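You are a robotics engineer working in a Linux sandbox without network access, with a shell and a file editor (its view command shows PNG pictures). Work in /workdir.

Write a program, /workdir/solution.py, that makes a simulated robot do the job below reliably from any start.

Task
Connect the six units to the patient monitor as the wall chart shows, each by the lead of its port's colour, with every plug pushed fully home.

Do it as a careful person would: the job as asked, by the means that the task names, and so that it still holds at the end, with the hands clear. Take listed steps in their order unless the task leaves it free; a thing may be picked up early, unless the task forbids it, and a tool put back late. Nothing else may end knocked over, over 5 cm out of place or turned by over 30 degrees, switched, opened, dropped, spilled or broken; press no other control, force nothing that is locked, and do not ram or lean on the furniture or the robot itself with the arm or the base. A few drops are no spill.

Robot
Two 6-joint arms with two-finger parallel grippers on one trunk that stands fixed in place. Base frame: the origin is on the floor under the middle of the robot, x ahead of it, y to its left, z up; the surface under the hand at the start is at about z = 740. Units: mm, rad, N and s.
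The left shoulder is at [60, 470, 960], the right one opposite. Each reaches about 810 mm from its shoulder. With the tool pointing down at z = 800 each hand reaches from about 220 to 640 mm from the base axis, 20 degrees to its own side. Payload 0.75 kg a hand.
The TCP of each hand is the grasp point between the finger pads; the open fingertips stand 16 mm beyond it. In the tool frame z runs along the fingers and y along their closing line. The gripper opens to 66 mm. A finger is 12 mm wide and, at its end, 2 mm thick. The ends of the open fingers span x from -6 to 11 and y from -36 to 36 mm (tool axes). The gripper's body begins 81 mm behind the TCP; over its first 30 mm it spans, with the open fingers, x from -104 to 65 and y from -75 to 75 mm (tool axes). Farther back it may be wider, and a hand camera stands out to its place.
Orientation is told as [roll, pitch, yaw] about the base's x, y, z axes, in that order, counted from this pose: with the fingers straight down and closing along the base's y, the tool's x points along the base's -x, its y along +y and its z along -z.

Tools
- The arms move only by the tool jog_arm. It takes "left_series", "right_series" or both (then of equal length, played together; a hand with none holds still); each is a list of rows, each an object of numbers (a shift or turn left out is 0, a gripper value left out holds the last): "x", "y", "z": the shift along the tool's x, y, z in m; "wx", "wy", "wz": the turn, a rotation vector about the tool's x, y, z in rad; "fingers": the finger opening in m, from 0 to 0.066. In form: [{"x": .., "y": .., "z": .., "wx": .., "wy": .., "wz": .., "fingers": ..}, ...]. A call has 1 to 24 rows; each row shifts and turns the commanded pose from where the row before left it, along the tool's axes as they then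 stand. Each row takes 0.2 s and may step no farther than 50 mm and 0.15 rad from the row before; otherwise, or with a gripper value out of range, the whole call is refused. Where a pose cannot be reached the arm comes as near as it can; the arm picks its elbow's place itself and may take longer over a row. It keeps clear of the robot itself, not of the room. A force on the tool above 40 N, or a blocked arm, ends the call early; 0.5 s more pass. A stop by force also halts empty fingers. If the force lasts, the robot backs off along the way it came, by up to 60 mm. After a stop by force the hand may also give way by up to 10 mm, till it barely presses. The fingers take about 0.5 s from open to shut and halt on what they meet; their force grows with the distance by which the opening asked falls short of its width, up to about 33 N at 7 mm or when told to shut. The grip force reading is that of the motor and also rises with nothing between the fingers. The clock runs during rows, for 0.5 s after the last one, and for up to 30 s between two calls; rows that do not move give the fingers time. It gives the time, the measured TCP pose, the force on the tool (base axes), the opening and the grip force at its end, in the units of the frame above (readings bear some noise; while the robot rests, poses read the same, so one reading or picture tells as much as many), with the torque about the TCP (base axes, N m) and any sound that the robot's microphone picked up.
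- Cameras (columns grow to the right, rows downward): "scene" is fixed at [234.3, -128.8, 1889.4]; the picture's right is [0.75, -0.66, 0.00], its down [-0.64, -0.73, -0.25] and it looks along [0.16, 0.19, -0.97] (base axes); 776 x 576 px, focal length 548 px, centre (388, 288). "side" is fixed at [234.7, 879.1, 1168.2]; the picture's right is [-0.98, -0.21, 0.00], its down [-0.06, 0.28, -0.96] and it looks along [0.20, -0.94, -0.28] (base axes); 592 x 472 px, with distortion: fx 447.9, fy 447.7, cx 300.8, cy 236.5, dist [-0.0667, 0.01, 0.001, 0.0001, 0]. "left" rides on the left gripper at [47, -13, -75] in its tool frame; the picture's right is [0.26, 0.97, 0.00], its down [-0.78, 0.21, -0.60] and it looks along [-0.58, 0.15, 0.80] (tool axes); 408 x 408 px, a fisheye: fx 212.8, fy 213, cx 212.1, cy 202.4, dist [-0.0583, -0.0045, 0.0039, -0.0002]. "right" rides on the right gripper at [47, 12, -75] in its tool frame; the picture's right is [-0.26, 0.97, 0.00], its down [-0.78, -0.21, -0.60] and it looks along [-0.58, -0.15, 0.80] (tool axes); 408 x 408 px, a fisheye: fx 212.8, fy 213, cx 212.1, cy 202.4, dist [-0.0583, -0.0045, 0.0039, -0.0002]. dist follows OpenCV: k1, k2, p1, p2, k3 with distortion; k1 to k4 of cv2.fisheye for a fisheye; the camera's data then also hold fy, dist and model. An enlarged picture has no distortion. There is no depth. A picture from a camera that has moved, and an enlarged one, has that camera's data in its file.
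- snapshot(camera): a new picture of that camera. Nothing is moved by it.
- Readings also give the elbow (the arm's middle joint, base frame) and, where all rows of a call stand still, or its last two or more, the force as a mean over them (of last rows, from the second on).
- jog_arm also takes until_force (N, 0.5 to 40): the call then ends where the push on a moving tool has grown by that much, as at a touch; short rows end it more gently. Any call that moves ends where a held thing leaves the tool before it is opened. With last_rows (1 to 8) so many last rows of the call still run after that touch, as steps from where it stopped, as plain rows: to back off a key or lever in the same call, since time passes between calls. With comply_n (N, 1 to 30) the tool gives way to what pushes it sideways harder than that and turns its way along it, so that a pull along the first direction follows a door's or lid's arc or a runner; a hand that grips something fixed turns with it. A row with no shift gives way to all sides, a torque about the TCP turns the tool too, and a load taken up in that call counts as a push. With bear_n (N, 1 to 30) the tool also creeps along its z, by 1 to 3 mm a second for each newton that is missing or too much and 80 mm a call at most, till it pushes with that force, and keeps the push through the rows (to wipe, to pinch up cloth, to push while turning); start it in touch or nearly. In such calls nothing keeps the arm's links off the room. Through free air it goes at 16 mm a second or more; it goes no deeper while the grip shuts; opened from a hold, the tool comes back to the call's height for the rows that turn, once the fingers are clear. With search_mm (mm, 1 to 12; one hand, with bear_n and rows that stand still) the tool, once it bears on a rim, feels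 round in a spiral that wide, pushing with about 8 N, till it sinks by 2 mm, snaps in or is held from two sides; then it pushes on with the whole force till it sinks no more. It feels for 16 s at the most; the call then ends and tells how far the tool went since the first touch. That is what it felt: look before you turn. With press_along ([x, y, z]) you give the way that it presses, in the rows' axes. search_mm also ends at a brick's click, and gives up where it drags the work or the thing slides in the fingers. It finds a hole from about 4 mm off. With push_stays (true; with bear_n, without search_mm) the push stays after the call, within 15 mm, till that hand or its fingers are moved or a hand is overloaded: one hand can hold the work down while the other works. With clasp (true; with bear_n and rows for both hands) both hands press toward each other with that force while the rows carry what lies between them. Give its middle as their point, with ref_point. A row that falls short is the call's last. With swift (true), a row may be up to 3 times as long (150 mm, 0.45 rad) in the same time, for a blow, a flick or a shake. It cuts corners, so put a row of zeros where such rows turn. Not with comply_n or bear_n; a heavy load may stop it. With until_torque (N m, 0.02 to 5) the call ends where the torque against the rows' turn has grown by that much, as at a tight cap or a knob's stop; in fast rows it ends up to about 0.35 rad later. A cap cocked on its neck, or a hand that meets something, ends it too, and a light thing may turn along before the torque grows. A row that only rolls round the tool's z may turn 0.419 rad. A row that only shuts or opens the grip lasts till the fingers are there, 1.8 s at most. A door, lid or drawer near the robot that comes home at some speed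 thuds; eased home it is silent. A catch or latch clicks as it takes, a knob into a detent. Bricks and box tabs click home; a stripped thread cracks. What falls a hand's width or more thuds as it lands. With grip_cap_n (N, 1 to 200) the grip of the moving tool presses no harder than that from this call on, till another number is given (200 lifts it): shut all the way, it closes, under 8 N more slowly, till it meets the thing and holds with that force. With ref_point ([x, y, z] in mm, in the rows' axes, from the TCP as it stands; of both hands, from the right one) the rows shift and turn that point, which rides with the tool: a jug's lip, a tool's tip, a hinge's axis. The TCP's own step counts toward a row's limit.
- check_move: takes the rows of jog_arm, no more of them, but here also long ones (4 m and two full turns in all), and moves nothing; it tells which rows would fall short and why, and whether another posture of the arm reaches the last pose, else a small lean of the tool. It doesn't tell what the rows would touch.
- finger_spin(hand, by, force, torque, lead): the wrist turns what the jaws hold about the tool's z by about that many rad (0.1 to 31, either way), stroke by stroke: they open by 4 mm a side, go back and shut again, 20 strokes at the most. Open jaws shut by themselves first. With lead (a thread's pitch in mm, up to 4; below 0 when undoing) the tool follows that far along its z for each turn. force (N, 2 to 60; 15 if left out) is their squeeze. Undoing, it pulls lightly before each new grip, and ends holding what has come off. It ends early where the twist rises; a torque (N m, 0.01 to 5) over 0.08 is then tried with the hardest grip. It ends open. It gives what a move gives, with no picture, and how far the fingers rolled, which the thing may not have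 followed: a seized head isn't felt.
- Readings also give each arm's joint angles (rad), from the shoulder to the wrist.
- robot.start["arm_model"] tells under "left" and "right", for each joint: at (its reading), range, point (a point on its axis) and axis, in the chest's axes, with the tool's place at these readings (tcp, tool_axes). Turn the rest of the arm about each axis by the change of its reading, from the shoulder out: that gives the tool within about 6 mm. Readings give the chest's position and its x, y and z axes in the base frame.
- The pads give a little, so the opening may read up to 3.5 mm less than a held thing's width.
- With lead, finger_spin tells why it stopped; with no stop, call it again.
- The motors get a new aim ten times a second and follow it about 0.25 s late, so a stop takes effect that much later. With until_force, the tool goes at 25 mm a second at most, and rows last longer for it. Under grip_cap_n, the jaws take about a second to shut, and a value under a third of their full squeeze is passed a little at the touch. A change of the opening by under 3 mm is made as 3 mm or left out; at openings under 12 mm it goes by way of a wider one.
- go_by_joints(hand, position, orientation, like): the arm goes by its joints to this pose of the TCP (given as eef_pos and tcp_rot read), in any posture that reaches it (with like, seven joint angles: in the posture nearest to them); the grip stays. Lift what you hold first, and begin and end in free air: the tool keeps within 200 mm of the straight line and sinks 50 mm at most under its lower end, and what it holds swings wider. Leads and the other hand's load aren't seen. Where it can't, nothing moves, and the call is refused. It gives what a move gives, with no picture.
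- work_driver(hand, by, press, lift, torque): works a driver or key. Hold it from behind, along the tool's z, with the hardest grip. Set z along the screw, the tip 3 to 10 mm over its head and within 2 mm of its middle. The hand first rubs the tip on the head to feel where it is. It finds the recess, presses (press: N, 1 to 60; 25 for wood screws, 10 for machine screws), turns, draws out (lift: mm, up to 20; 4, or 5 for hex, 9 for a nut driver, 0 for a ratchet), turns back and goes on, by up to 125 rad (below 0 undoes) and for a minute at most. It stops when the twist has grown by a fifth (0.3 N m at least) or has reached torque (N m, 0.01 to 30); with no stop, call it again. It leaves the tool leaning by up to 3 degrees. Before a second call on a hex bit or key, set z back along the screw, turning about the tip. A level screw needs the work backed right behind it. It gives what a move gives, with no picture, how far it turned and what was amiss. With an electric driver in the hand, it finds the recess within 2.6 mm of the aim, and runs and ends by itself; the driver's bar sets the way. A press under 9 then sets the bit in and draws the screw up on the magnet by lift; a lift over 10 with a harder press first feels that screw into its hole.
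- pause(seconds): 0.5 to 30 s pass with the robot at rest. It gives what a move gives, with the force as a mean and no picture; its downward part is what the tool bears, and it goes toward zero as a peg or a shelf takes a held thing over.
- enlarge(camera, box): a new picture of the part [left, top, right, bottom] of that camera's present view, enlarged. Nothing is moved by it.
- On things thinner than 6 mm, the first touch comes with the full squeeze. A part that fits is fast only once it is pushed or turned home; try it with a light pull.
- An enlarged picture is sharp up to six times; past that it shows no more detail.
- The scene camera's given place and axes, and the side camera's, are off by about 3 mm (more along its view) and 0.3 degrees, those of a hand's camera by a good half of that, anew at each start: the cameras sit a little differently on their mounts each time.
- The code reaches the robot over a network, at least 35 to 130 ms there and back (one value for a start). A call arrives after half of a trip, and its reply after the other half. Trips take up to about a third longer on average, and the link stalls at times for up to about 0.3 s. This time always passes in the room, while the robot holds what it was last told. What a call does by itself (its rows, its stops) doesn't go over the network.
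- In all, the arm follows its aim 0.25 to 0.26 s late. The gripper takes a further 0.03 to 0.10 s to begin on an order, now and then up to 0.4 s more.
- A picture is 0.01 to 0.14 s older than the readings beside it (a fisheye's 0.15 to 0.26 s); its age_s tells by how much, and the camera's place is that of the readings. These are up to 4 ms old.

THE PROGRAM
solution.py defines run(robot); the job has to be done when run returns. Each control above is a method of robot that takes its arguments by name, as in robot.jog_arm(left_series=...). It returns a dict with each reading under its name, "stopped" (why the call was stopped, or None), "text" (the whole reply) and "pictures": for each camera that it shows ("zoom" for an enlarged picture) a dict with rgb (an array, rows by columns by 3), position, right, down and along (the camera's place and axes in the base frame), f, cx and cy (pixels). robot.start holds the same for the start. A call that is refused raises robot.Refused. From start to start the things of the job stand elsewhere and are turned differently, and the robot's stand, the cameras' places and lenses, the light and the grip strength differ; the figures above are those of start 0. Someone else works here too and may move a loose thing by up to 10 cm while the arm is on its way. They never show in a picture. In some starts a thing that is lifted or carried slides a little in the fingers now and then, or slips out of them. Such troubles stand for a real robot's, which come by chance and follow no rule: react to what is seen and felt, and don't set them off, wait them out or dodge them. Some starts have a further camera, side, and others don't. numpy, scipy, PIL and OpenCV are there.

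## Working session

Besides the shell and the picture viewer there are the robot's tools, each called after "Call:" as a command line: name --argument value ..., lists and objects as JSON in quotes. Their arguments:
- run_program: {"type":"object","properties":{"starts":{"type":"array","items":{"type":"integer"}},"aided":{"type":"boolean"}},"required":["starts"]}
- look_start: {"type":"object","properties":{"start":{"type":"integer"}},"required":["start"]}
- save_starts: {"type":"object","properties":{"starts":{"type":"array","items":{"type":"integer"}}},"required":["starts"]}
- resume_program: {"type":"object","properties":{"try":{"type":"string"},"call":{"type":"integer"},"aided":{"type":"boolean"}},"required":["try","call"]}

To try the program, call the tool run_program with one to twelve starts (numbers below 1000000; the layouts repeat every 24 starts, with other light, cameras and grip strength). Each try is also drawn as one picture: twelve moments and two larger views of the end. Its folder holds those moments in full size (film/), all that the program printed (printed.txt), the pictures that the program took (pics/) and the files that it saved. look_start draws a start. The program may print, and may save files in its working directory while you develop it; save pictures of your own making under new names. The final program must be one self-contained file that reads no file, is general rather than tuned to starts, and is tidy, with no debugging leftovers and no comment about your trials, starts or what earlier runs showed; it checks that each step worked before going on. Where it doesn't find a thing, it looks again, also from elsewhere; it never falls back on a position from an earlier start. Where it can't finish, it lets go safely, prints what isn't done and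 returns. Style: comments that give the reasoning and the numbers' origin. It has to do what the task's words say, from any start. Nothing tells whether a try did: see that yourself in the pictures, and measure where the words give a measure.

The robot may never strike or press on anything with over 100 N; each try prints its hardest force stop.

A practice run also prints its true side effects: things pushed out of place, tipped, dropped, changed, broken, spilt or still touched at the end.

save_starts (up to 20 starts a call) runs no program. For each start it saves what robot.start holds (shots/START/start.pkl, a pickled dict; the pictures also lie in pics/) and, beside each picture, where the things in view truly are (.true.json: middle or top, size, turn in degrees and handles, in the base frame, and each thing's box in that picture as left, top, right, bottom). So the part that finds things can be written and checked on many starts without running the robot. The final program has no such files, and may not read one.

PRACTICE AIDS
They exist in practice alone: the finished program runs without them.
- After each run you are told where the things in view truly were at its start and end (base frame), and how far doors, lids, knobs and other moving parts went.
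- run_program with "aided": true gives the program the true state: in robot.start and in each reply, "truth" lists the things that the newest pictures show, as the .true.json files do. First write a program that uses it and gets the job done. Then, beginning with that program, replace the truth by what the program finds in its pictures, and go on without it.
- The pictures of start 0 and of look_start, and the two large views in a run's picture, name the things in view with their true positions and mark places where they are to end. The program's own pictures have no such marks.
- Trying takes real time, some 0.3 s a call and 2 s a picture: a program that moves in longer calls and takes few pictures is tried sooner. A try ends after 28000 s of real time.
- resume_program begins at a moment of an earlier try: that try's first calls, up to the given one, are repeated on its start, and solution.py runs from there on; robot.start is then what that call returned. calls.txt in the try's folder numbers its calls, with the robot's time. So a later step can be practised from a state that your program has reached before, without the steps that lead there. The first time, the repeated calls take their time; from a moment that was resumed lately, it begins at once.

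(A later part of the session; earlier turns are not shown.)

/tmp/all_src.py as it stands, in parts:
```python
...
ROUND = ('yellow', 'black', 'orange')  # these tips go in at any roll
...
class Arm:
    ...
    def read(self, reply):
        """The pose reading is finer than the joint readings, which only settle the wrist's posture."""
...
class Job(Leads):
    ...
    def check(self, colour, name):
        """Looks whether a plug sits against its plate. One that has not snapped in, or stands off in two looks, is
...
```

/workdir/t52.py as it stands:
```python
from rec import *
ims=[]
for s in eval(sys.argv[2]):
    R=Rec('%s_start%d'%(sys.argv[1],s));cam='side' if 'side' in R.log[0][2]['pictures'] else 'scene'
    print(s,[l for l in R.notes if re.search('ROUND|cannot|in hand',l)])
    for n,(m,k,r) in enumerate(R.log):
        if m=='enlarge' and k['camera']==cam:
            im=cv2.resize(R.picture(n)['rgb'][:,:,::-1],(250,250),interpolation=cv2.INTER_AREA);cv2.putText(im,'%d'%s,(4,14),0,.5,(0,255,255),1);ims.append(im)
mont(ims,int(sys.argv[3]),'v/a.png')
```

```bash
cd /workdir && cat src/m2_vision.py | head -200
```

```text
from m1_geom import *

# ---------------------------------------------------------------- pictures
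# A finger as two convex pieces in the tool frame, y counted outward from its pad.
FINGER = (np.array([[0, 0, 15], [10, 0, 15.5], [0, 2, 15], [10, 2, 15.5], [-21, 6, -54], [20, 5.5, -37],
                    [23, 20, -38], [-15, 20, -54], [20, 7, -60]]),
          np.array([[x, y, z] for y in (6.5, 34)
                    for x, z in ((20, -37), (28, -43), (32, -54), (28, -81), (-20, -81), (-20, -56))]))
FINGER_PLANES = [ConvexHull(piece).equations for piece in FINGER]
# Hue of each lead in degrees, and how far light and camera may shift it.
HUE = {'red': (4, 11), 'orange': (24, 10), 'yellow': (48, 12), 'green': (125, 35), 'blue': (219, 22)}
WHITE = np.array([1.03, 1, .95])  # the tint of the monitor's face that these hues go with


def camera_pose(picture):
    axes = np.c_[picture['right'], picture['down'], picture['along']]
    return frame(Rotation.from_matrix(axes).as_matrix(), picture['position'])


class View:
    """A hand camera's picture, placed by the arm's joints and calibration rather than by the given pose."""

    def __init__(self, picture, arm):
        self.arm, self.readings, self.opening = arm, arm.readings.copy(), arm.opening
        self.rgb = np.float32(np.minimum(picture['rgb'] * arm.gains, 255 * arm.gains.min()))  # glare stays white
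        self.size = np.array(self.rgb.shape[1::-1])
        self.f = np.array([picture['f'], picture.get('fy', picture['f'])])
        self.c = np.array([picture['cx'], picture['cy']])
        self.k = picture['dist'] if picture.get('model') == 'fisheye' else None
        self.place()

    def place(self):
        self.tool = forward(self.arm.hand, self.readings + self.arm.offsets)
        self.pose = self.tool @ self.arm.mount
        self.eye = self.pose[:3, 3]

    def bend(self, angle):
        return np.polyval([*self.k[::-1], 1], np.minimum(angle, 1.4) ** 2)

    def project(self, P):
        X = (P - self.eye) @ self.pose[:3, :3]
        if self.k is None:
            return X[..., :2] / np.maximum(X[..., 2:], 1e-3) * self.f + self.c
        angle = np.arctan2(norm(X[..., :2]), X[..., 2])
        return unit(X[..., :2]) * (angle * self.bend(angle))[..., None] * self.f + self.c

    def rays(self, uv):
        m = (uv - self.c) / self.f
        z = np.ones_like(m[..., :1])
        if self.k is not None:
            angle = radius = norm(m)[..., None]
            for _ in range(6):
                angle = radius / self.bend(angle)
            m, z = unit(m) * np.sin(angle), np.cos(angle)
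        return unit(np.concatenate([m, z], -1)) @ self.pose[:3, :3].T

    def on_level(self, uv, z):
        d = self.rays(uv)
        return self.eye + d * (z - self.eye[2]) / np.minimum(d[..., 2:], -1e-3)

    def inside(self, uv, margin=0):
        """Within the picture and within the lens's circle, which ends 1 rad off the axis."""
        radius = norm((uv - self.c) / self.f)
        return ((uv >= margin) & (uv <= self.size - 1 - margin)).all(-1) & (radius < (1.5 if self.k is None else .93))

    def behind_fingers(self, uv, margin=2.5):
        d = self.rays(uv) @ self.tool[:3, :3]
        hit = np.zeros(d.shape[:-1], bool)
        for side, planes in itertools.product((-1, 1), FINGER_PLANES):
            eye = self.arm.mount[:3, 3] * [1, side, 1] - [0, self.opening / 2, 0]
            rate = (d * [1, side, 1]) @ planes[:, :3].T
            t = (margin - planes[:, :3] @ eye - planes[:, 3]) / np.where(np.abs(rate) < 1e-9, 1e-9, rate)
            hit |= np.where(rate < 0, t, 0).max(-1) < np.where(rate > 0, t, 1e9).min(-1)
        return hit

    def sample(self, uv, image):
        flat = np.clip(uv, -9, 9999).astype(np.float32).reshape(-1, uv.shape[-2], 2)
        values = np.concatenate([cv2.remap(image, part, None, cv2.INTER_LINEAR, borderMode=cv2.BORDER_REPLICATE)
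                                 for part in np.array_split(flat, len(flat) // 30000 + 1)])
        return values.reshape(uv.shape[:-1] + image.shape[2:])

    def balance(self, P, share):
        """Takes a share of the camera's colour cast out of this and all later views; P are mostly white points."""
        uv = self.project(P)
        whites = self.sample(uv, self.rgb)[self.inside(uv) & ~self.behind_fingers(uv)]
        if len(whites) > len(P) / 2:
            cast = (np.median(whites, 0) + 1) / WHITE
            change = (cast.mean() / cast) ** share
            self.arm.gains, self.rgb = self.arm.gains * change, self.rgb * np.float32(change)

    def cover(self, P, colour, black=.5):
        """How far each point is seen in a lead's colour. Against the table, which fills most views, black is half as
        bright; a glossy top two thirds."""
        rgb = self.sample(self.project(P), self.rgb)
        if colour == 'black':
            return ramp(rgb.max(-1) / np.percentile(self.rgb.max(-1), 70), black, black - .15) * pale(rgb)
        return likeness(rgb, colour)

    def clutter(self, P, own=None):
        """How far any lead covers each point. The own lead, which is about to move, counts less, and a point out of
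        sight counts a little."""
        uv = self.project(P)
        covered = np.max([self.cover(P, colour) * (.3 if colour == own else 1) for colour in COLOURS], 0)
        return np.where(self.inside(uv) & ~self.behind_fingers(uv), covered, .05)


def ramp(x, low, high):
    return np.clip((x - low) / (high - low), 0, 1)


def likeness(rgb, colour):
    hsv = cv2.cvtColor(np.ascontiguousarray(rgb, np.float32).reshape(-1, 1, 3), cv2.COLOR_RGB2HSV).reshape(rgb.shape)
    hue, width = HUE[colour]
    off = np.abs((hsv[..., 0] - hue + 180) % 360 - 180) / width
    saturation = hsv[..., 1] * hsv[..., 2] / (hsv[..., 2] + 12)  # grain makes dark pixels look saturated
    least = .38 if colour in ('orange', 'yellow') else .25       # the table is a pale tint of these two
    return ramp(off, 1.3, .7) * ramp(saturation, least, least + .18)


def pale(rgb):
    return ramp(np.ptp(rgb, axis=-1) / (rgb.max(-1) + 10), .35, .25)


def darker(a, b):
    return ramp(np.log((b.mean(-1) + 8) / (a.mean(-1) + 8)), 0, .45)


def dark_edge(inner, outer):
    return darker(inner, outer) * pale(outer)


def plate_edge(colour):
    if colour == 'black':  # the other plates are dark too, but their channels differ by over 0.3 of the face's white
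        return lambda inner, outer: dark_edge(inner, outer) * ramp(np.ptp(inner, axis=-1) / (outer.mean(-1) + 5), .25, .16)
    return lambda inner, outer: (ramp(likeness(inner, colour) - likeness(outer, colour), 0, 1) * pale(outer)
                                 * (outer.mean(-1) > inner.min(-1)))


def plug_edge(colour, faint=False):
    """With faint, any step in brightness counts in part: a held plug is seen against plates of its own colour and
    pads that mirror it, and a black one's glossy top is lighter than the screen."""
    def score(inner, outer):
        step = .6 * ramp(norm(np.log((inner + 20) / (outer + 20))), .05, .25) if faint else 0
        if colour == 'black':
            clear = np.maximum(darker(inner, outer), 1 - pale(outer))
            return np.maximum(clear, step) * pale(inner) * ramp(inner.mean(-1), 150, 110)
        own = likeness(inner, colour)
        return np.maximum(own - likeness(outer, colour), step * own)
    return score


# ---------------------------------------------------------------- outlines
# An outline is an array of edge points, each with its place, its direction and the way out of the thing.
def stretch(a, b, out, n):
    a, b = np.array(a, float), np.array(b, float)
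    s = (np.arange(n)[:, None] + .5) / n
    return np.hstack([a + s * (b - a), np.tile(unit(b - a), (n, 1)), np.tile(out, (n, 1))])


def rectangle(y, z, width, height, corner, n=16):
    a, b = width / 2, height / 2
    return np.vstack([stretch([0, y - a + corner, z + s * b], [0, y + a - corner, z + s * b], [0, 0, s], n)
                      for s in (-1, 1)] +
                     [stretch([0, y + s * a, z - b + corner], [0, y + s * a, z + b - corner], [0, s, 0], n)
                      for s in (-1, 1)])


def circle(middle, axis, radius, step):
    angles, across = np.arange(0, 2 * np.pi, step / radius)[:, None], unit(np.cross(axis, [.1, 1, .2]))
    out = np.cos(angles) * across + np.sin(angles) * np.cross(axis, across)
    return np.hstack([middle + radius * out, np.cross(axis, out), out])


def crosses_box(eye, P, centre, half):
    """How far along the sight lines from eye (0) through P (1) they enter a box; inf where they miss it."""
    d = P - eye
    d = np.where(np.abs(d) < 1e-9, 1e-9, d)
    a, b = (np.subtract(centre, half) - eye) / d, (np.add(centre, half) - eye) / d
    enter, leave = np.minimum(a, b).max(-1), np.maximum(a, b).min(-1)
    return np.where((enter < leave) & (leave > 0), enter, np.inf)


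def body_outline(eye, grazing, rounding=2., step=.8):
    """The silhouette of a plug's body, without the edges of faces that are seen at under grazing rad."""
    parts, inner, e = [], BODY - rounding, np.eye(3)
    for i, sj, sk, side in itertools.product(range(3), (-1, 1), (-1, 1), (-1, 1)):
        j, k = (i + 1) % 3, (i + 2) % 3
        middle = sj * inner[j] * e[j] + sk * inner[k] * e[k]
        v = (eye - middle) * (1 - e[i])
        c = min(rounding / norm(v), 1)
        n = c * unit(v) + side * np.sqrt(1 - c * c) * np.cross(e[i], unit(v))
        facing = max(sj * (eye - middle)[j], sk * (eye - middle)[k]) - rounding
        if n[j] * sj > 0 and n[k] * sk > 0 and facing > grazing * norm(eye - middle):
            parts.append(stretch(middle + rounding * n - inner[i] * e[i], middle + rounding * n + inner[i] * e[i],
                                 n, int(2 * inner[i] / step)))
    for corner in itertools.product((-1, 1), repeat=3):
        ring = circle(inner * corner, unit(eye - inner * corner), rounding, step)
        parts.append(ring[(ring[:, 6:] * corner > 0).all(1)])
    return np.vstack(parts)
```

```bash
cd /workdir && OMP_NUM_THREADS=1 python3 mo.py 0.85 2 043_start122: 043_start129: 043_start134: 043_start142: 043_start133: 043_start143:
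```

```text
(no output)
```

View /workdir/v/a.png

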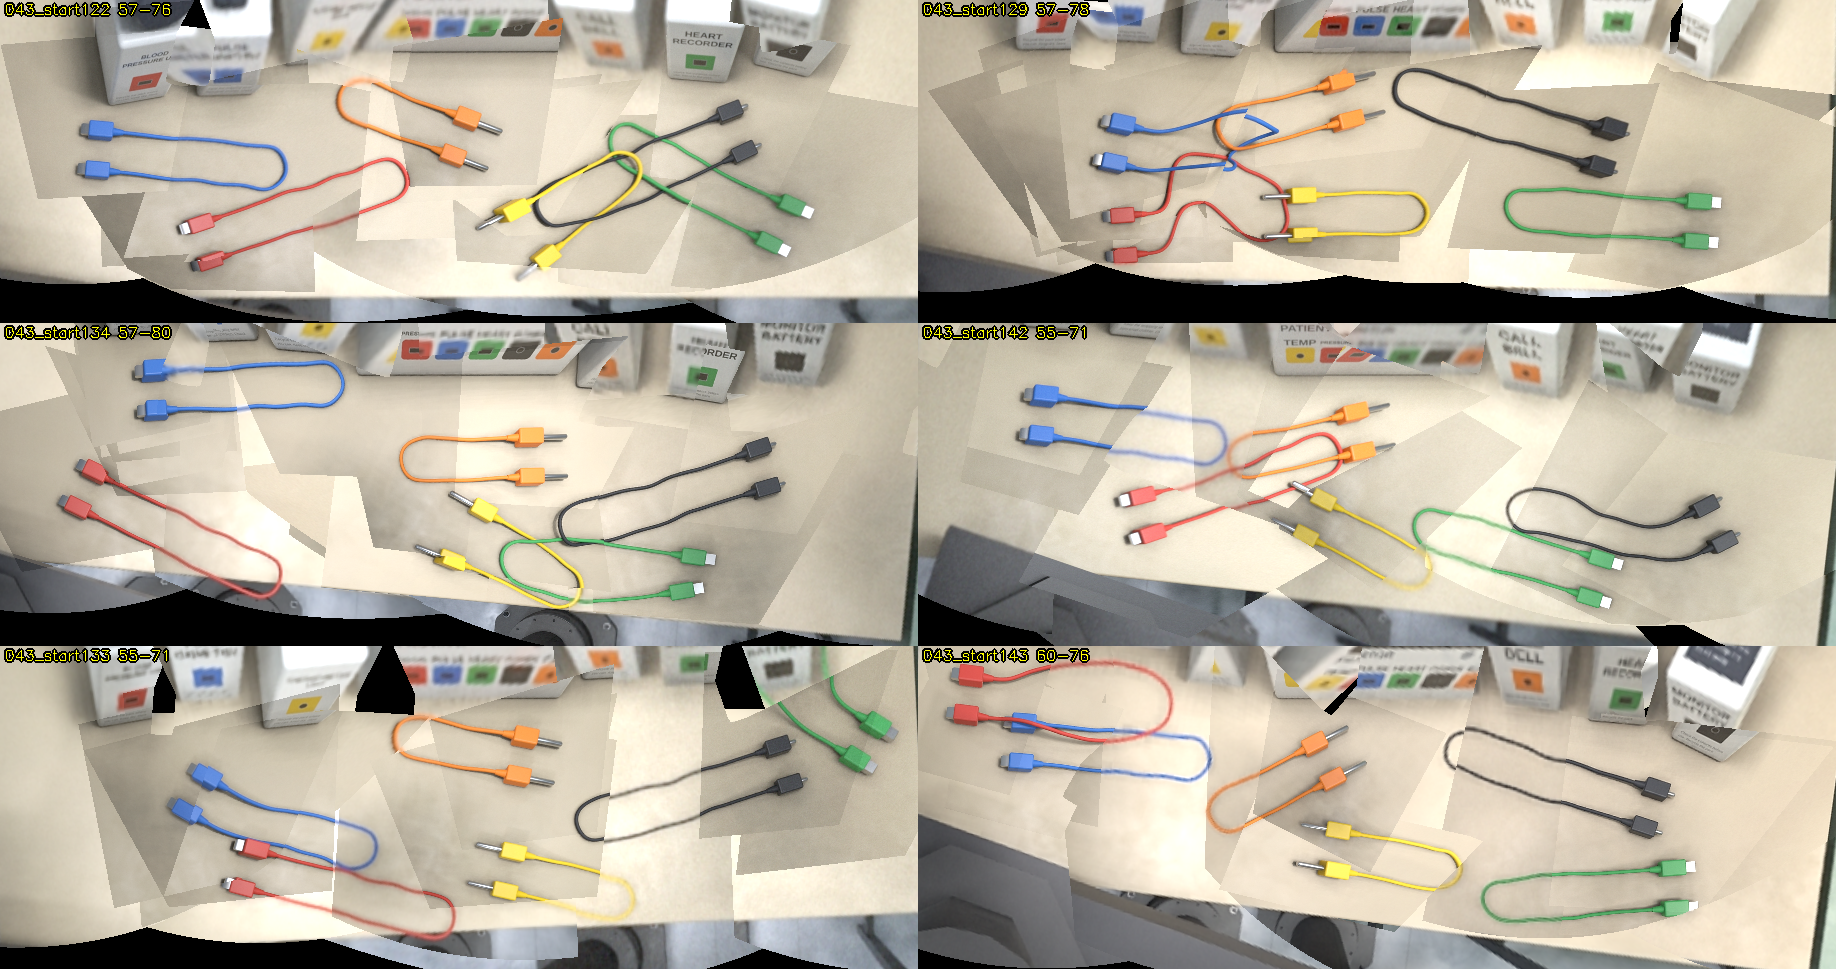

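```bash
cd /workdir && cat > tab.py <<'E'
import glob,re,sys,collections
rows=collections.defaultdict(list)
for d in sorted(glob.glob('runs/*')):
    r,s=d[5:].split('_start');s=int(s)
    if int(r)<int(sys.argv[1]) or r in sys.argv[2:]: continue
    try: p=open(d+'/printed.txt').read();n=open(d+'/notes.txt').read()
    except: continue
    m=re.search(r'home (\d+) (.*)',p);c=re.search(r'calls (\d+)',p)
    if m: rows[s%24].append('%s:%s%s t%d c%s'%(r[1:],m.group(1),'' if m.group(2)=='set()' else 'p',n.count('TROUBLE'),c.group(1)))
for k in sorted(rows): print(k,' | '.join(rows[k]))
E
python3 tab.py 39; cat ev.sh nt.sh
```

```text
0 39:12 t0 c673 | 41:12 t0 c685 | 43:12 t0 c715
1 42:12 t1 c684
2 39:12 t1 c834 | 41:12p t10 c1299 | 43:9 t14 c1158
3 39:12p t5 c783 | 41:12 t2 c852 | 43:12 t0 c760
4 39:12 t2 c730 | 41:12 t0 c683
6 39:12p t8 c945 | 41:12p t8 c1129 | 42:12 t0 c855 | 43:12 t3 c917
7 39:12 t1 c740 | 41:12 t1 c733
8 39:12 t8 c849 | 41:12 t0 c658
9 39:4 t8 c522 | 40:5 t8 c811 | 41:12 t6 c1029 | 43:12 t5 c1003
10 42:12 t0 c793
11 40:12 t5 c813 | 42:12 t0 c719
12 40:12 t2 c785 | 42:12 t2 c800
13 39:11p t8 c836 | 41:12 t3 c822 | 43:11 t5 c1831
14 40:12 t2 c786 | 42:11 t14 c1097 | 43:12 t3 c1054
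15 39:3 t8 c449 | 40:12 t1 c1086 | 42:12 t0 c727
16 40:12 t1 c697 | 42:12 t0 c686
17 39:5p t8 c718 | 40:5 t8 c676 | 41:12 t6 c1185 | 43:12 t3 c1129
18 39:11 t8 c801 | 41:12 t0 c701
19 40:12 t5 c904 | 42:12 t2 c1083 | 43:12 t5 c1046
20 40:12 t1 c738 | 42:12 t0 c692
21 40:12 t0 c654 | 42:12p t0 c1038 | 43:12 t0 c750
22 40:12 t3 c871 | 42:6 t14 c719 | 43:11p t14 c1336
23 40:8 t2 c1109 | 41:12 t6 c1173 | 43:6 t14 c918
#!/bin/bash
./nt.sh $1 $2 ${3:-99999} | grep "WAY\|ROUND\|TROUBLE\|FURTHER\|HOME\|STUCK\|MISSED\|AGAIN\|TUG\|ASKEW\|RESEAT\|ORDER${4:+\\|$4}" | sed 's/the \(left\|right\) arm was stopped: //; s/ roll 0$//' | cut -c1-125
#!/bin/bash
# nt.sh RUN from to [extra grep -v pattern]
awk -v a=$2 -v b=${3:-99999} '$1>=a && $1<=b' runs/$1/notes.txt | grep -v "  gap \|saved\|skew\|grip off${4:+\\|$4}" | sed 's/\[ */[/g; s/ *\]/]/g; s/\. / /g; s/\.\]/]/g; s/  */ /g' | cut -c1-170
```

```bash
cd /workdir && OMP_NUM_THREADS=1 python3 t52.py 044 "[2,26,9,62,70,142]" 7
```

```text
2 ['78 ROUND yellow [ 334. -112.  744.    1.    2.  128.] right [20.  0.  0.  6.]', '107 in hand 110 0.96 [-0.   1.  -0.3 -0.6 -1.2  0.2] 16.6']
26 ['81 ROUND yellow [ 286. -159.  745.   -3.    3.  136.] right [20.  0.  0.  6.]', '111 in hand 108 0.96 [ 0.3  0.3 -0.   0.3 -0.6  0.2] 16.8']
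9 ['83 ROUND orange [463.   5. 747.  -1.   0. -64.] right [ 0.  0. 28.  6.]', '113 in hand 108 0.96 [ 0.   0.2 -2.5 12.8 -0.5  0.2] 17.7']
62 ['79 ROUND yellow [378. -55. 743.   5.  -1.  79.] right [20.  0.  0.  6.]', '108 in hand 103 0.90 [-0.5  0.   0.1  0.4  0.3 -0. ] 16.8']
70 ['77 ROUND orange [464. 194. 749.  -2.   1. -58.] left [ 0.  0. 28.  6.]', '107 in hand 101 0.66 [ 0.4  0.3 -3.3 12.2 -3.2 -2.2] 17.6']
142 ['77 ROUND orange [424. 172. 746.  -4.   1. -59.] left [20.  0.  0.  6.]', '107 in hand 104 0.91 [ 0.8 -0.5  0.1 -0.3  0.   0.2] 16.8']
```

View /workdir/v/a.png

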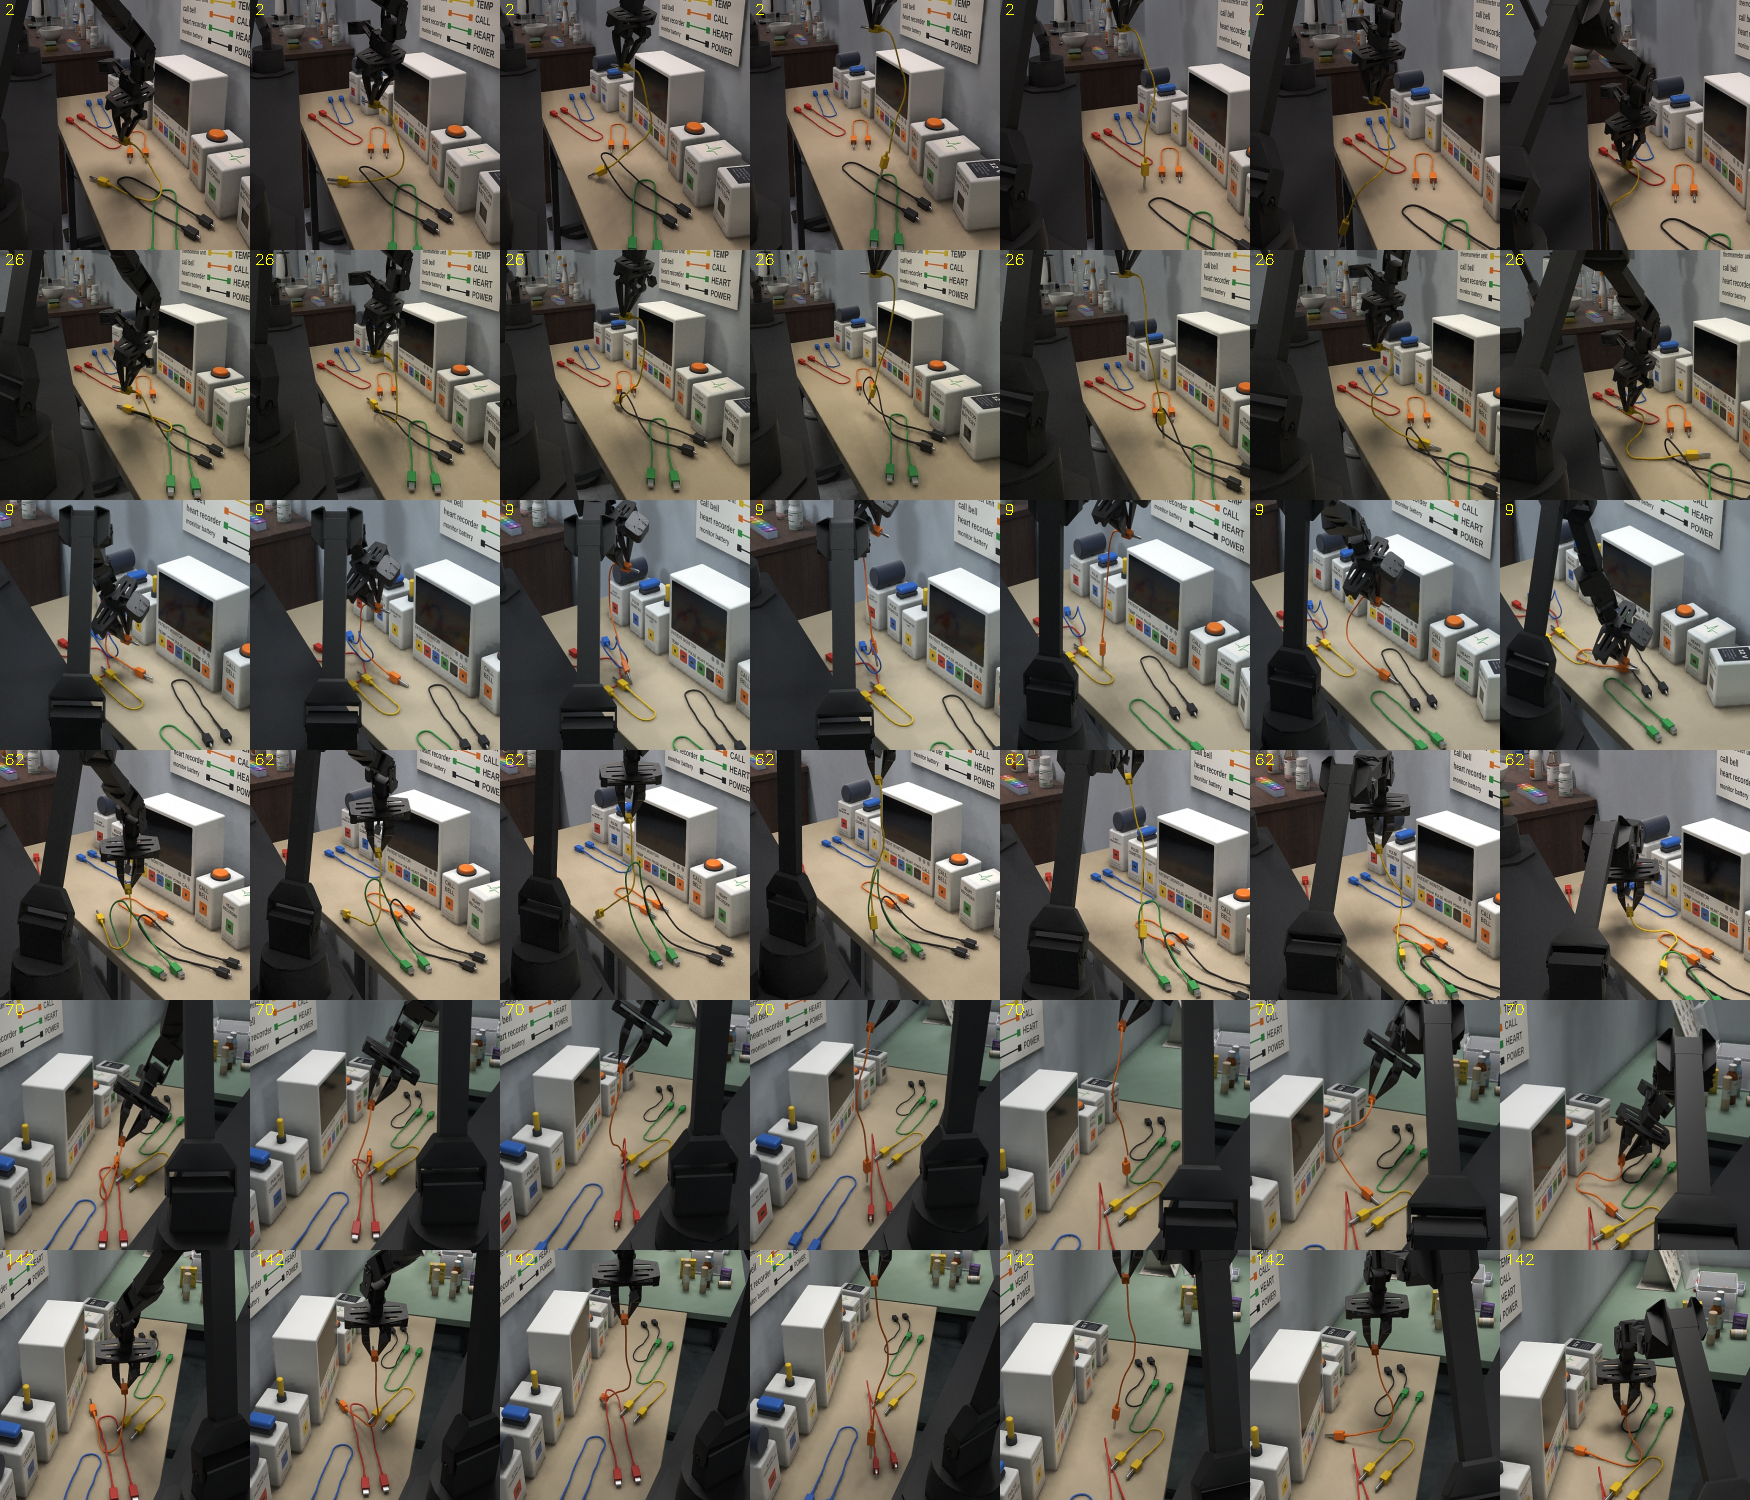

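```bash
cd /workdir && python3 - <<'E'
import glob,re,collections
c=collections.Counter()
for d in sorted(glob.glob('runs/04[0-3]*')):
    L=open(d+'/notes.txt').read().split('\n');o=[]
    for l in L:
        m=re.match(r'(\d+) ROUND (\w+) (\w+) \[([^\]]*)\]',l)
        if m:
            e=[float(x) for x in m.group(4).split()]
            if abs(e[3])>=60 and m.group(2) in('red','blue','green'): o.append('%s%d'%(m.group(2)[0],e[3]))
        if 'TROUBLE' in l: c[re.sub(r'\b(red|blue|green|black|orange|yellow|left|right|\d+(\.\d+)?)\b','#',l.split('TROUBLE ')[1])[:90]]+=1
    if o: print(d[5:],' '.join(o))
for k,v in c.most_common(): print(v,k)
E
./ev.sh 043_start143 0 | head -60; ./ev.sh 041_start95 0 | head -70
```

```text
040_start64 g75
041_start74 g62
041_start75 b75 b72
041_start81 b89 b-90 b91 b82 b89
041_start85 g-69 g-68 g92
041_start89 g92 g-84
043_start129 b-90 b90 b91 b90
043_start133 g-64 g90 g-69 g86 g87 g85 g87 g87 g88 g-87 g-89 g90 g84 g85 g89 g86 g87 g87 g86 g93 g85 g93 g86 g87 g86 g87 g89
043_start137 g87 g70
22 the # arm was stopped: stopped in row # (# hand): the force on the tool passed its limit a
19 something lies under the fingers
18 the # plug lies out of reach
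17 the fingers shut on # mm, not on the # plug alone
15 the # plug is not seen in the fingers
11 the cameras find no place to look from
11 the # unit is not ready for its plug
10 the # port of the # unit was not found
8 no loose # plug was found
8 the # arm was stopped: stopped (# hand): the force on the tool passed its limit at # N (th
6 the # arm was stopped: out of reach
6 the # arm was stopped: stopped in row # (# hand): the held thing # the tool; the commanded
5 the # plug is no longer where it was
5 the # arm cannot follow a line
4 the # port of the monitor was not found
3 a move of the # arm was refused: it found no way there; nothing moved
2 the monitor was not found
2 the # arm was stopped: stopped in row # (# hand): the arm was blocked; the commanded pose 
2 the # cable is no longer where it was
2 the # plug sits askew in the fingers
2 a device that stands off the rail cannot be reached
1 the # lead cannot be taken by its cable
177 ORDER ('orange', 'yellow', 'black', 'green', 'blue', 'red')
183 ROUND orange orange [387 124 747 0 1 -43] right [0 0 28 6] [396 -59 -63] pivot
192 TROUBLE the fingers shut on 0 mm, not on the orange plug alone
204 WAY orange orange [402 140 746 0 0 -33] left [45 0 0 1] 
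218 TROUBLE something lies under the fingers
236 TUG orange [402 140 746 0 0 -33] [355 171 748 0 0 -30] left [20 0 0 2] [292 178 748 0 0 -30]
256 ROUND orange orange [342 147 746 1 -2 -33] right [0 0 28 6] [387 -58 -73] pivot
265 TROUBLE the fingers shut on 0 mm, not on the orange plug alone
285 TUG orange [342 147 746 1 -2 -33] [304 191 748 0 0 150] left [0 1 0 2] [287 269 748 0 0 150]
306 WAY orange orange [332 235 746 -1 -1 -35] left [45 0 0 1] 
332 STUCK orange orange [21 -0.5 -1] roll -45
357 AGAIN ora/ora home
372 WAY orange monitor [398 72 750 1 -2 89] right [45 0 0 1] 
406 HOME orange monitor [32 0.6 0.9]
415 WAY yellow yellow [287 90 745 0 0 100] left [35 0 0 1] 
446 HOME yellow yellow [31.7 -0.3 -0.7]
454 WAY yellow monitor [406 179 747 -1 -0 -43] left [45 0 0 1] 
483 HOME yellow monitor [31.2 -0.7 -0.2]
493 ROUND black monitor [501 -236 750 -7 4 -87] right [20 1 0 6] [368 -50 -67] 
530 WAY black monitor [402 -50 746 65 -1 -64] left [45 0 -90 1] 
534 ROUND black monitor [402 -56 748 0 -1 -64] left [20 0 0 6] [408 -85 -44] pivot
553 TROUBLE the black plug is not seen in the fingers
573 WAY black monitor [475 60 749 -1 -1 5] left [45 0 0 1] 
600 HOME black monitor [10.4 -0.6 -0.2]
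609 WAY black black [369 -91 749 0 1 -91] right [25 0 0 1] 
634 HOME black black [11.6 -0.3 -0.8]
642 ROUND green monitor [422 -284 752 -0 -3 -66] right [45 0 0 6] [433 87 34] 
677 ROUND green monitor [446 -15 748 -1 1 26] left [30 0 -12 6] [478 115 46] pivot
694 TROUBLE the green plug is not seen in the fingers
718 TROUBLE the black port of the black unit was not found
721 TROUBLE stopped in row 12 (left hand): the force on the tool passed its limit at 46 N (the readings are from after the st
736 TROUBLE the green plug lies out of reach
751 TUG green [394 -163 748 -1 -0 -69] [374 -112 748 0 0 110] right [20 0 0 2] [433 -99 748 0 0 110]
804 TROUBLE a device that stands off the rail cannot be reached
815 TROUBLE the green plug lies out of reach
830 TUG green [455 -166 751 5 3 -80] [448 -117 748 0 0 100] right [20 0 0 2] [401 -86 748 0 0 100]
836 TROUBLE stopped (right hand): the force on the tool passed its limit at 46 N (the readings are from after the stop); the 
877 TROUBLE a device that stands off the rail cannot be reached
888 TROUBLE the green plug lies out of reach
903 TUG green [455 -167 749 -5 4 -80] [447 -111 748 0 0 100] right [20 0 0 2] [393 -144 748 0 0 100]
917 TROUBLE something lies under the fingers
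181 ORDER ('orange', 'yellow', 'black', 'green', 'blue', 'red')
188 ROUND orange orange [388 124 745 0 1 -43] right [0 0 28 6] [326 -13 -63] pivot
230 HOME orange orange [30.5 -0.4 -0.4]
239 WAY orange monitor [395 63 743 -24 9 92] right [45 0 0 1] 
243 WAY orange monitor [393 68 753 -21 13 90] left [45 0 0 1] 
275 STUCK orange monitor [21.1 -0.4 -0.6]
299 AGAIN home
322 AGAIN stuck
333 WAY yellow yellow [269 65 742 2 6 99] left [25 0 0 1] 
365 HOME yellow yellow [31.5 0.2 0.8]
373 WAY yellow monitor [375 157 746 -0 -0 -62] left [45 0 0 1] 
403 HOME yellow monitor [31.2 0.1 -0.6]
413 ROUND black monitor [502 -236 747 -5 6 -86] right [20 0 0 6] [404 -73 -46] 
431 WAY black monitor [403 -71 749 -5 2 -45] left [45 0 0 1] 
453 MISSED black monitor [1.6 -3.8 -0.3]
471 MISSED black monitor [2.6 -3.1 -0.3]
494 STUCK black monitor [15.9 -2 3.8]
507 TROUBLE the fingers shut on 18 mm, not on the black plug alone
518 WAY black black [405 -124 749 -6 1 -44] right [45 0 0 1] 
539 HOME black black [10 0.3 0.3]
547 ROUND green monitor [422 -285 748 -1 0 -66] right [45 0 0 6] [431 86 34] 
567 ROUND green monitor [431 86 747 -1 -1 56] left [30 0 -12 6] [454 122 56] pivot
601 HOME green monitor [13.5 -0.3 0.4]
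611 WAY green green [387 -216 750 0 2 -78] right [35 0 0 1] 
636 HOME green green [13.7 -0.9 0.2]
650 WAY blue monitor [326 491 745 3 2 105] left [45 0 0 1] 
674 HOME blue monitor [9.6 0.1 -0.2]
682 WAY blue blue [297 409 743 1 4 93] left [45 0 0 1] 
704 HOME blue blue [11.2 -0.2 -0.4]
723 ROUND red monitor [419 250 763 -0 -2 129] left [-25 0 0 6] [311 318 109] pivot
726 WAY red monitor [413 262 772 -21 31 132] left [45 0 0 1] 
755 HOME red monitor [8.6 -0.1 -0.2]
778 TUG red [431 394 745 1 1 86] [424 344 747 0 0 60] left [45 0 0 2] [355 287 747 0 0 60]
799 WAY red red [376 332 748 3 1 69] left [45 0 0 1] 
828 STUCK red red [10.2 -2.6 -2.2]
840 ROUND red red [418 472 745 -3 1 78] left [30 0 -20 6] [395 498 58] pivot
843 TROUBLE stopped in row 10 (left hand): the force on the tool passed its limit at 53 N (the readings are from after the st
883 ROUND red red [417 473 746 2 -1 79] left [30 0 -28 6] [395 499 59] pivot
885 TROUBLE stopped in row 5 (left hand): the force on the tool passed its limit at 46 N (the readings are from after the sto
901 TUG red [417 473 746 2 -1 79] [401 423 747 0 0 50] left [20 0 0 2] [297 338 747 0 0 50]
904 TROUBLE stopped in row 4 (left hand): the force on the tool passed its limit at 53 N (the readings are from after the sto
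907 FURTHER stopped in row 1 (left hand): the force on the tool passed its limit at 40 N (the readings are from after the sto
915 ROUND red red [416 473 747 2 -0 79] left [30 0 -28 6] [395 499 59] pivot
919 TROUBLE stopped in row 3 (left hand): the force on the tool passed its limit at 54 N (the readings are from after the sto
935 TUG red [416 473 747 2 -0 79] [400 423 747 0 0 50] left [20 0 0 2] [311 362 747 0 0 50]
949 TROUBLE something lies under the fingers
960 ROUND red red [416 474 747 1 -0 79] left [30 0 -20 6] [401 470 59] pivot
994 HOME red red [10.2 1 -0.6]
1026 AGAIN stuck
1070 AGAIN stuck
1089 AGAIN stuck
1149 AGAIN home
```

```bash
cd /workdir && OMP_NUM_THREADS=1 python3 mo.py 1.2 3 "043_start143:[(486,493,-150),(515,530,-150),(560,573,-150),(602,609,-150),(636,642,-150),(662,677,-150)]"; ./nt.sh 043_start143 183 265 "fit\|port\|push" | head -40; cat pv.py
```

```text
183 ROUND orange orange [387 124 747 0 1 -43] right [0 0 28 6] [396 -59 -63] pivot
187 standoff 109 0.99 [1.4 1.2 0.9 -0.1 -0.4 -0.2] [389 123 748 -0 0 -44]
187 beside 0.09
189 near 144 1.00 [1 -0.1 0.2 0.3 -0.2 -0] [389.2 122.7 748.2 0.2 0.2 -43.6]
192 shut 0.0 of 21.1 6.5
192 TROUBLE the fingers shut on 0 mm, not on the orange plug alone
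204 WAY orange orange [402 140 746 0 0 -33] left [45 0 0 1] 
207 standoff 87 0.90 [1.2 0.8 1.1 -0.6 -2.4 -0.2] [404 140 747 -0 -2 -34]
207 beside 0.51
209 near 61 0.73 [-0.4 -0.1 0.9 0 0.9 0.2] [403.2 140.5 748.3 -0.1 -0.8 -33.4]
218 TROUBLE something lies under the fingers
236 TUG orange [402 140 746 0 0 -33] [355 171 748 0 0 -30] left [20 0 0 2] [292 178 748 0 0 -30]
243 cable 2.9
256 ROUND orange orange [342 147 746 1 -2 -33] right [0 0 28 6] [387 -58 -73] pivot
260 standoff 87 0.99 [1.8 0.9 0.8 -0.4 1.6 -0.1] [344 147 747 1 -0 -33]
260 beside 0.91
262 near 143 1.00 [0.6 -0.3 0.8 -0.8 0.1 -0.1] [344.6 146.2 747.7 -0.1 0.3 -33.5]
265 shut 0.0 of 21.1 6.5
265 TROUBLE the fingers shut on 0 mm, not on the orange plug alone
"""pv.py cols width RUN:[calls] ...: the pictures taken at (or last before) these calls"""
from rec import *
ims=[]
for a in sys.argv[3:]:
    run,cs=a.split(':');R=Rec(run);have=[i+R.base for i,(n,k,r) in enumerate(R.log) if n in('snapshot','enlarge') and k['camera'] in SHOULDER]
    for c in eval(cs):
        for n in ([h for h in have if c[0]<=h<=c[1]] if isinstance(c,tuple) else [max(h for h in have if h<=c)]):
            ims.append(draw(R.view(n),None,'%s %d'%(run[4:],n),int(sys.argv[2])))
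mont(ims,int(sys.argv[1]),'v/a.png')
```

View /workdir/v/a.png

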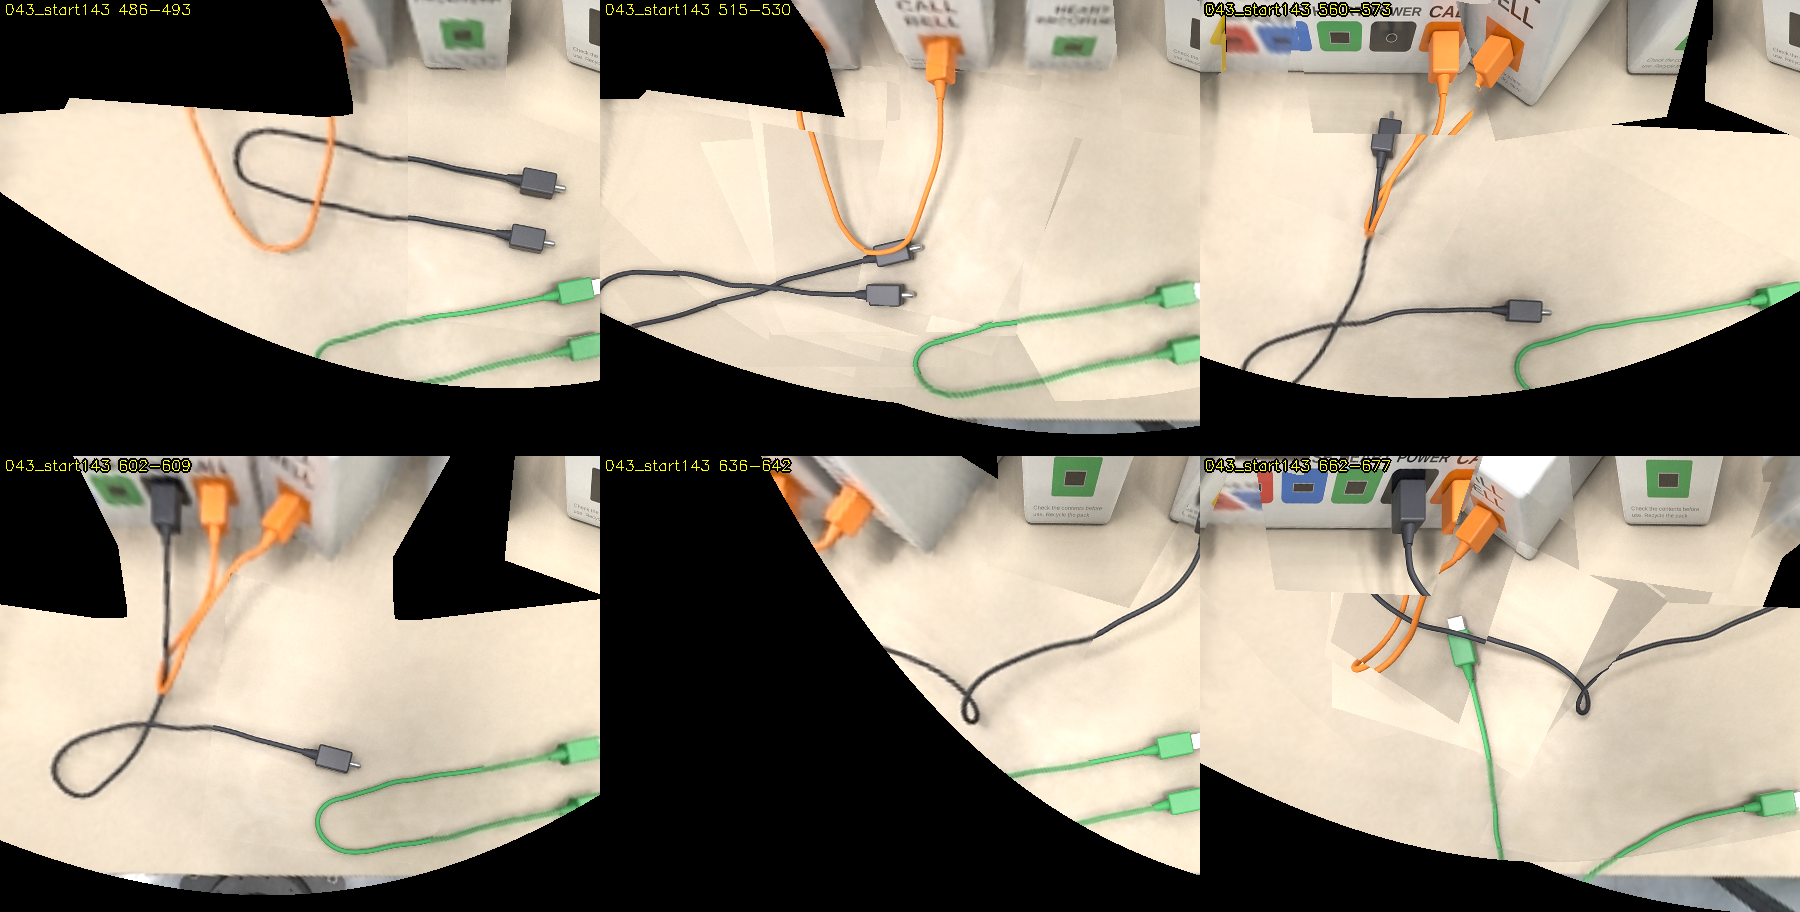

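```bash
cd /workdir
cat ed.py; grep -n "^def \|^[A-Z_, ]* = " src/m1_geom.py; grep -n "def lattice" -A4 src/m1_geom.py; grep -n "def level" -A4 src/m1_geom.py;  grep -n "def roll_of" -A6 src/m1_geom.py; grep -n "def fit_loose" -A32 src/m2_vision.py
```

```text
def sub(f,a,b,n=1):
    f='/workdir/src/'+f if '/' not in f else '/workdir/'+f
    s=open(f).read();assert s.count(a)==n,(f,s.count(a),a[:60]);open(f,'w').write(s.replace(a,b))
def cut(f,a,b,new):
    f='/workdir/src/'+f if '/' not in f else '/workdir/'+f
    s=open(f).read();i=s.index(a);j=s.index(b,i) if b else len(s);open(f,'w').write(s[:i]+new+s[j:])
20:TABLE = 740.
21:PORT_HEIGHT = 40.
22:PLATE = (30., 26.)                  # the coloured plate round each port
23:ROW = {'yellow': 90., 'red': 54., 'blue': 18., 'green': -18., 'black': -54., 'orange': -90.}  # plates on the monitor
24:COLOURS = tuple(ROW)
25:BODY = np.array([14., 9., 7.])      # half sizes of a plug's body
26:RELIEF = 12.                        # the cone between body and cable
27:TIP = {'yellow': 30., 'red': 9., 'blue': 9., 'green': 13., 'black': 9.5, 'orange': 30.}
28:SHORT = ('yellow', 'orange')           # these leads are 300 mm long, the others 500
29:ROUND = ('yellow', 'black', 'orange')  # these tips go in at any roll
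33:def frame(R=np.eye(3), t=(0, 0, 0)):
34:    T = np.eye(4)
39:def turn(v):
43:def turn_of(R):
47:def inv(T):
51:def apply(T, P):
55:def norm(v):
59:def unit(v):
63:def wrap(a):
67:def nudge(T, d):
72:def offset(A, B):
74:    D = inv(A) @ B
78:def adjoint(T):
80:    R = T[:3, :3]
84:def shifted(T, d):
88:def along(T, x, y=0., z=0.):
92:def upright(p, yaw):
96:def yaw_of(T):
100:def roll_of(T):
104:def rolled(T, angle):
108:def level(T):
112:def raised(T, height):
116:def lattice(*axes):
120:def spread(*sigma):
126:DOWN = np.diag([-1., 1., -1.])
127:SHOULDER = {'left': np.array([60., 470., 960.]), 'right': np.array([60., -470., 960.])}
128:SENSE = {'left': np.array([-1., 1., 1., -1., 1., -1.]), 'right': np.ones(6)}
129:UPPER, FORE, HAND = np.array([59.55, 0., 300.]), 300., 199.75
130:LOW = np.array([-3.05, -1.81, .04, -3.05, -1.83, -3.05])
131:HIGH = np.array([3.05, 1.22, 3.10, 3.05, 2.19, 3.05])
134:def about(axis, angle):
137:    R = np.zeros(np.shape(angle) + (3, 3))
145:def links(hand, q):
149:    R = fore @ about(1, q[..., 4]) @ about(2, q[..., 5])
158:def forward(hand, q):
162:def jacobian(hand, q):
168:def postures(hand, T):
177:    M = (about(2, waist) @ about(1, shoulder + bend + lean)).T @ T[:3, :3]
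183:def nearest(hand, T, q):
187:def weight_torque(hand, q):
116:def lattice(*axes):
117-    return np.array(list(itertools.product(*axes)), float)
118-
119-
120-def spread(*sigma):
108:def level(T):
109-    return upright(T[:3, 3], yaw_of(T))
110-
111-
112-def raised(T, height):
100:def roll_of(T):
101-    return np.arctan2(T[2, 1], T[2, 2])
102-
103-
104-def rolled(T, angle):
105-    return T @ frame(turn([angle, 0, 0]))
106-
429:def fit_loose(view, colour, guess, hidden):
430-    """A loose plug near a guess. Most lie flat, but a twisted cable rolls its plug, and may hold it in the air."""
431-    doubt = spread(2.5, 2.5, 1.5, .05, .05, .1)
432-    fit = Fit(view, guess, doubt, plug_model(colour), hidden)
433-    if fit.share > .93 and is_flat(fit.pose):
434-        return fit
435-    poses = [frame(Rotation.from_euler('xyz', angles + [0, 0, yaw_of(guess)]).as_matrix(), guess[:3, 3])
436-             for angles in np.radians(lattice(range(-75, 91, 15), range(-20, 21, 10), range(-21, 22, 7)))]
437-    sight = view.eye - guess[:3, 3]
438-    shifts = lattice(np.r_[-9:10:1.5], np.r_[-9:10:1.5], (-4, 5, 14)) @ [*view.pose[:3, :2].T, sight / sight[2]]
439-    poses = match_plug(view, plug_model(colour, grazing=-1), poses, shifts, 1.3)
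440-    fits = [Fit(view, T, spread(1.5, 1.5, 3, .1, .1, .06), plug_model(colour), hidden)
441-            for T in poses[:6] + list(filter(is_flat, poses[6:]))[:2]]
442-    # A cable that passes its tip can make a plug look the other way round.
443-    fits += [fit, Fit(view, fit.pose @ upright([0, 0, 0], np.pi), doubt, plug_model(colour), hidden)]
444-    for fit in fits:  # a cable's edges can pass for a plug's, but it does not fill them
445-        inside = apply(fit.pose, lattice(np.r_[-10:11:4], (-6, -2, 2, 6), (-4, 0, 4)))
446-        seen = ~view.behind_fingers(view.project(inside), 0) & ~hidden(view, inside)
447-        fit.share *= ramp(((view.cover(inside, colour, .8) > .2) & seen).sum() / max(1, seen.sum()), .4, .7)
448-    return max(fits, key=lambda fit: fit.share + .07 * is_flat(fit.pose))  # its mirror image has much the same outline
449-
450-
451-def fit_held(view, colour, held):
452-    """A held plug: it may have slid along the pads, and the cable's pull pitches it between them."""
453-    T, pads = view.tool @ held, view.tool[:3, 1]
454-    poses = [frame(turn(angle * pads) @ T[:3, :3], T[:3, 3]) for angle in np.radians(np.r_[-60:61:2])]
455-    shifts = lattice(np.r_[-12:13:1.5], (-.5, 0, .5), np.r_[-9:9.1:.5]) @ [T[:3, 0], pads, np.cross(T[:3, 0], pads)]
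456-    fits = [Fit(view, T, spread(1.5, .5, .7, .025, .035, .01), plug_model(colour, True), held=True)
457-            for T in match_plug(view, plug_model(colour, True, -1), poses, shifts, .5)[:3]]
458-    return max(fits, key=lambda fit: fit.hits)
459-
460-
461-def fit_seated(view, colour, seat):
```

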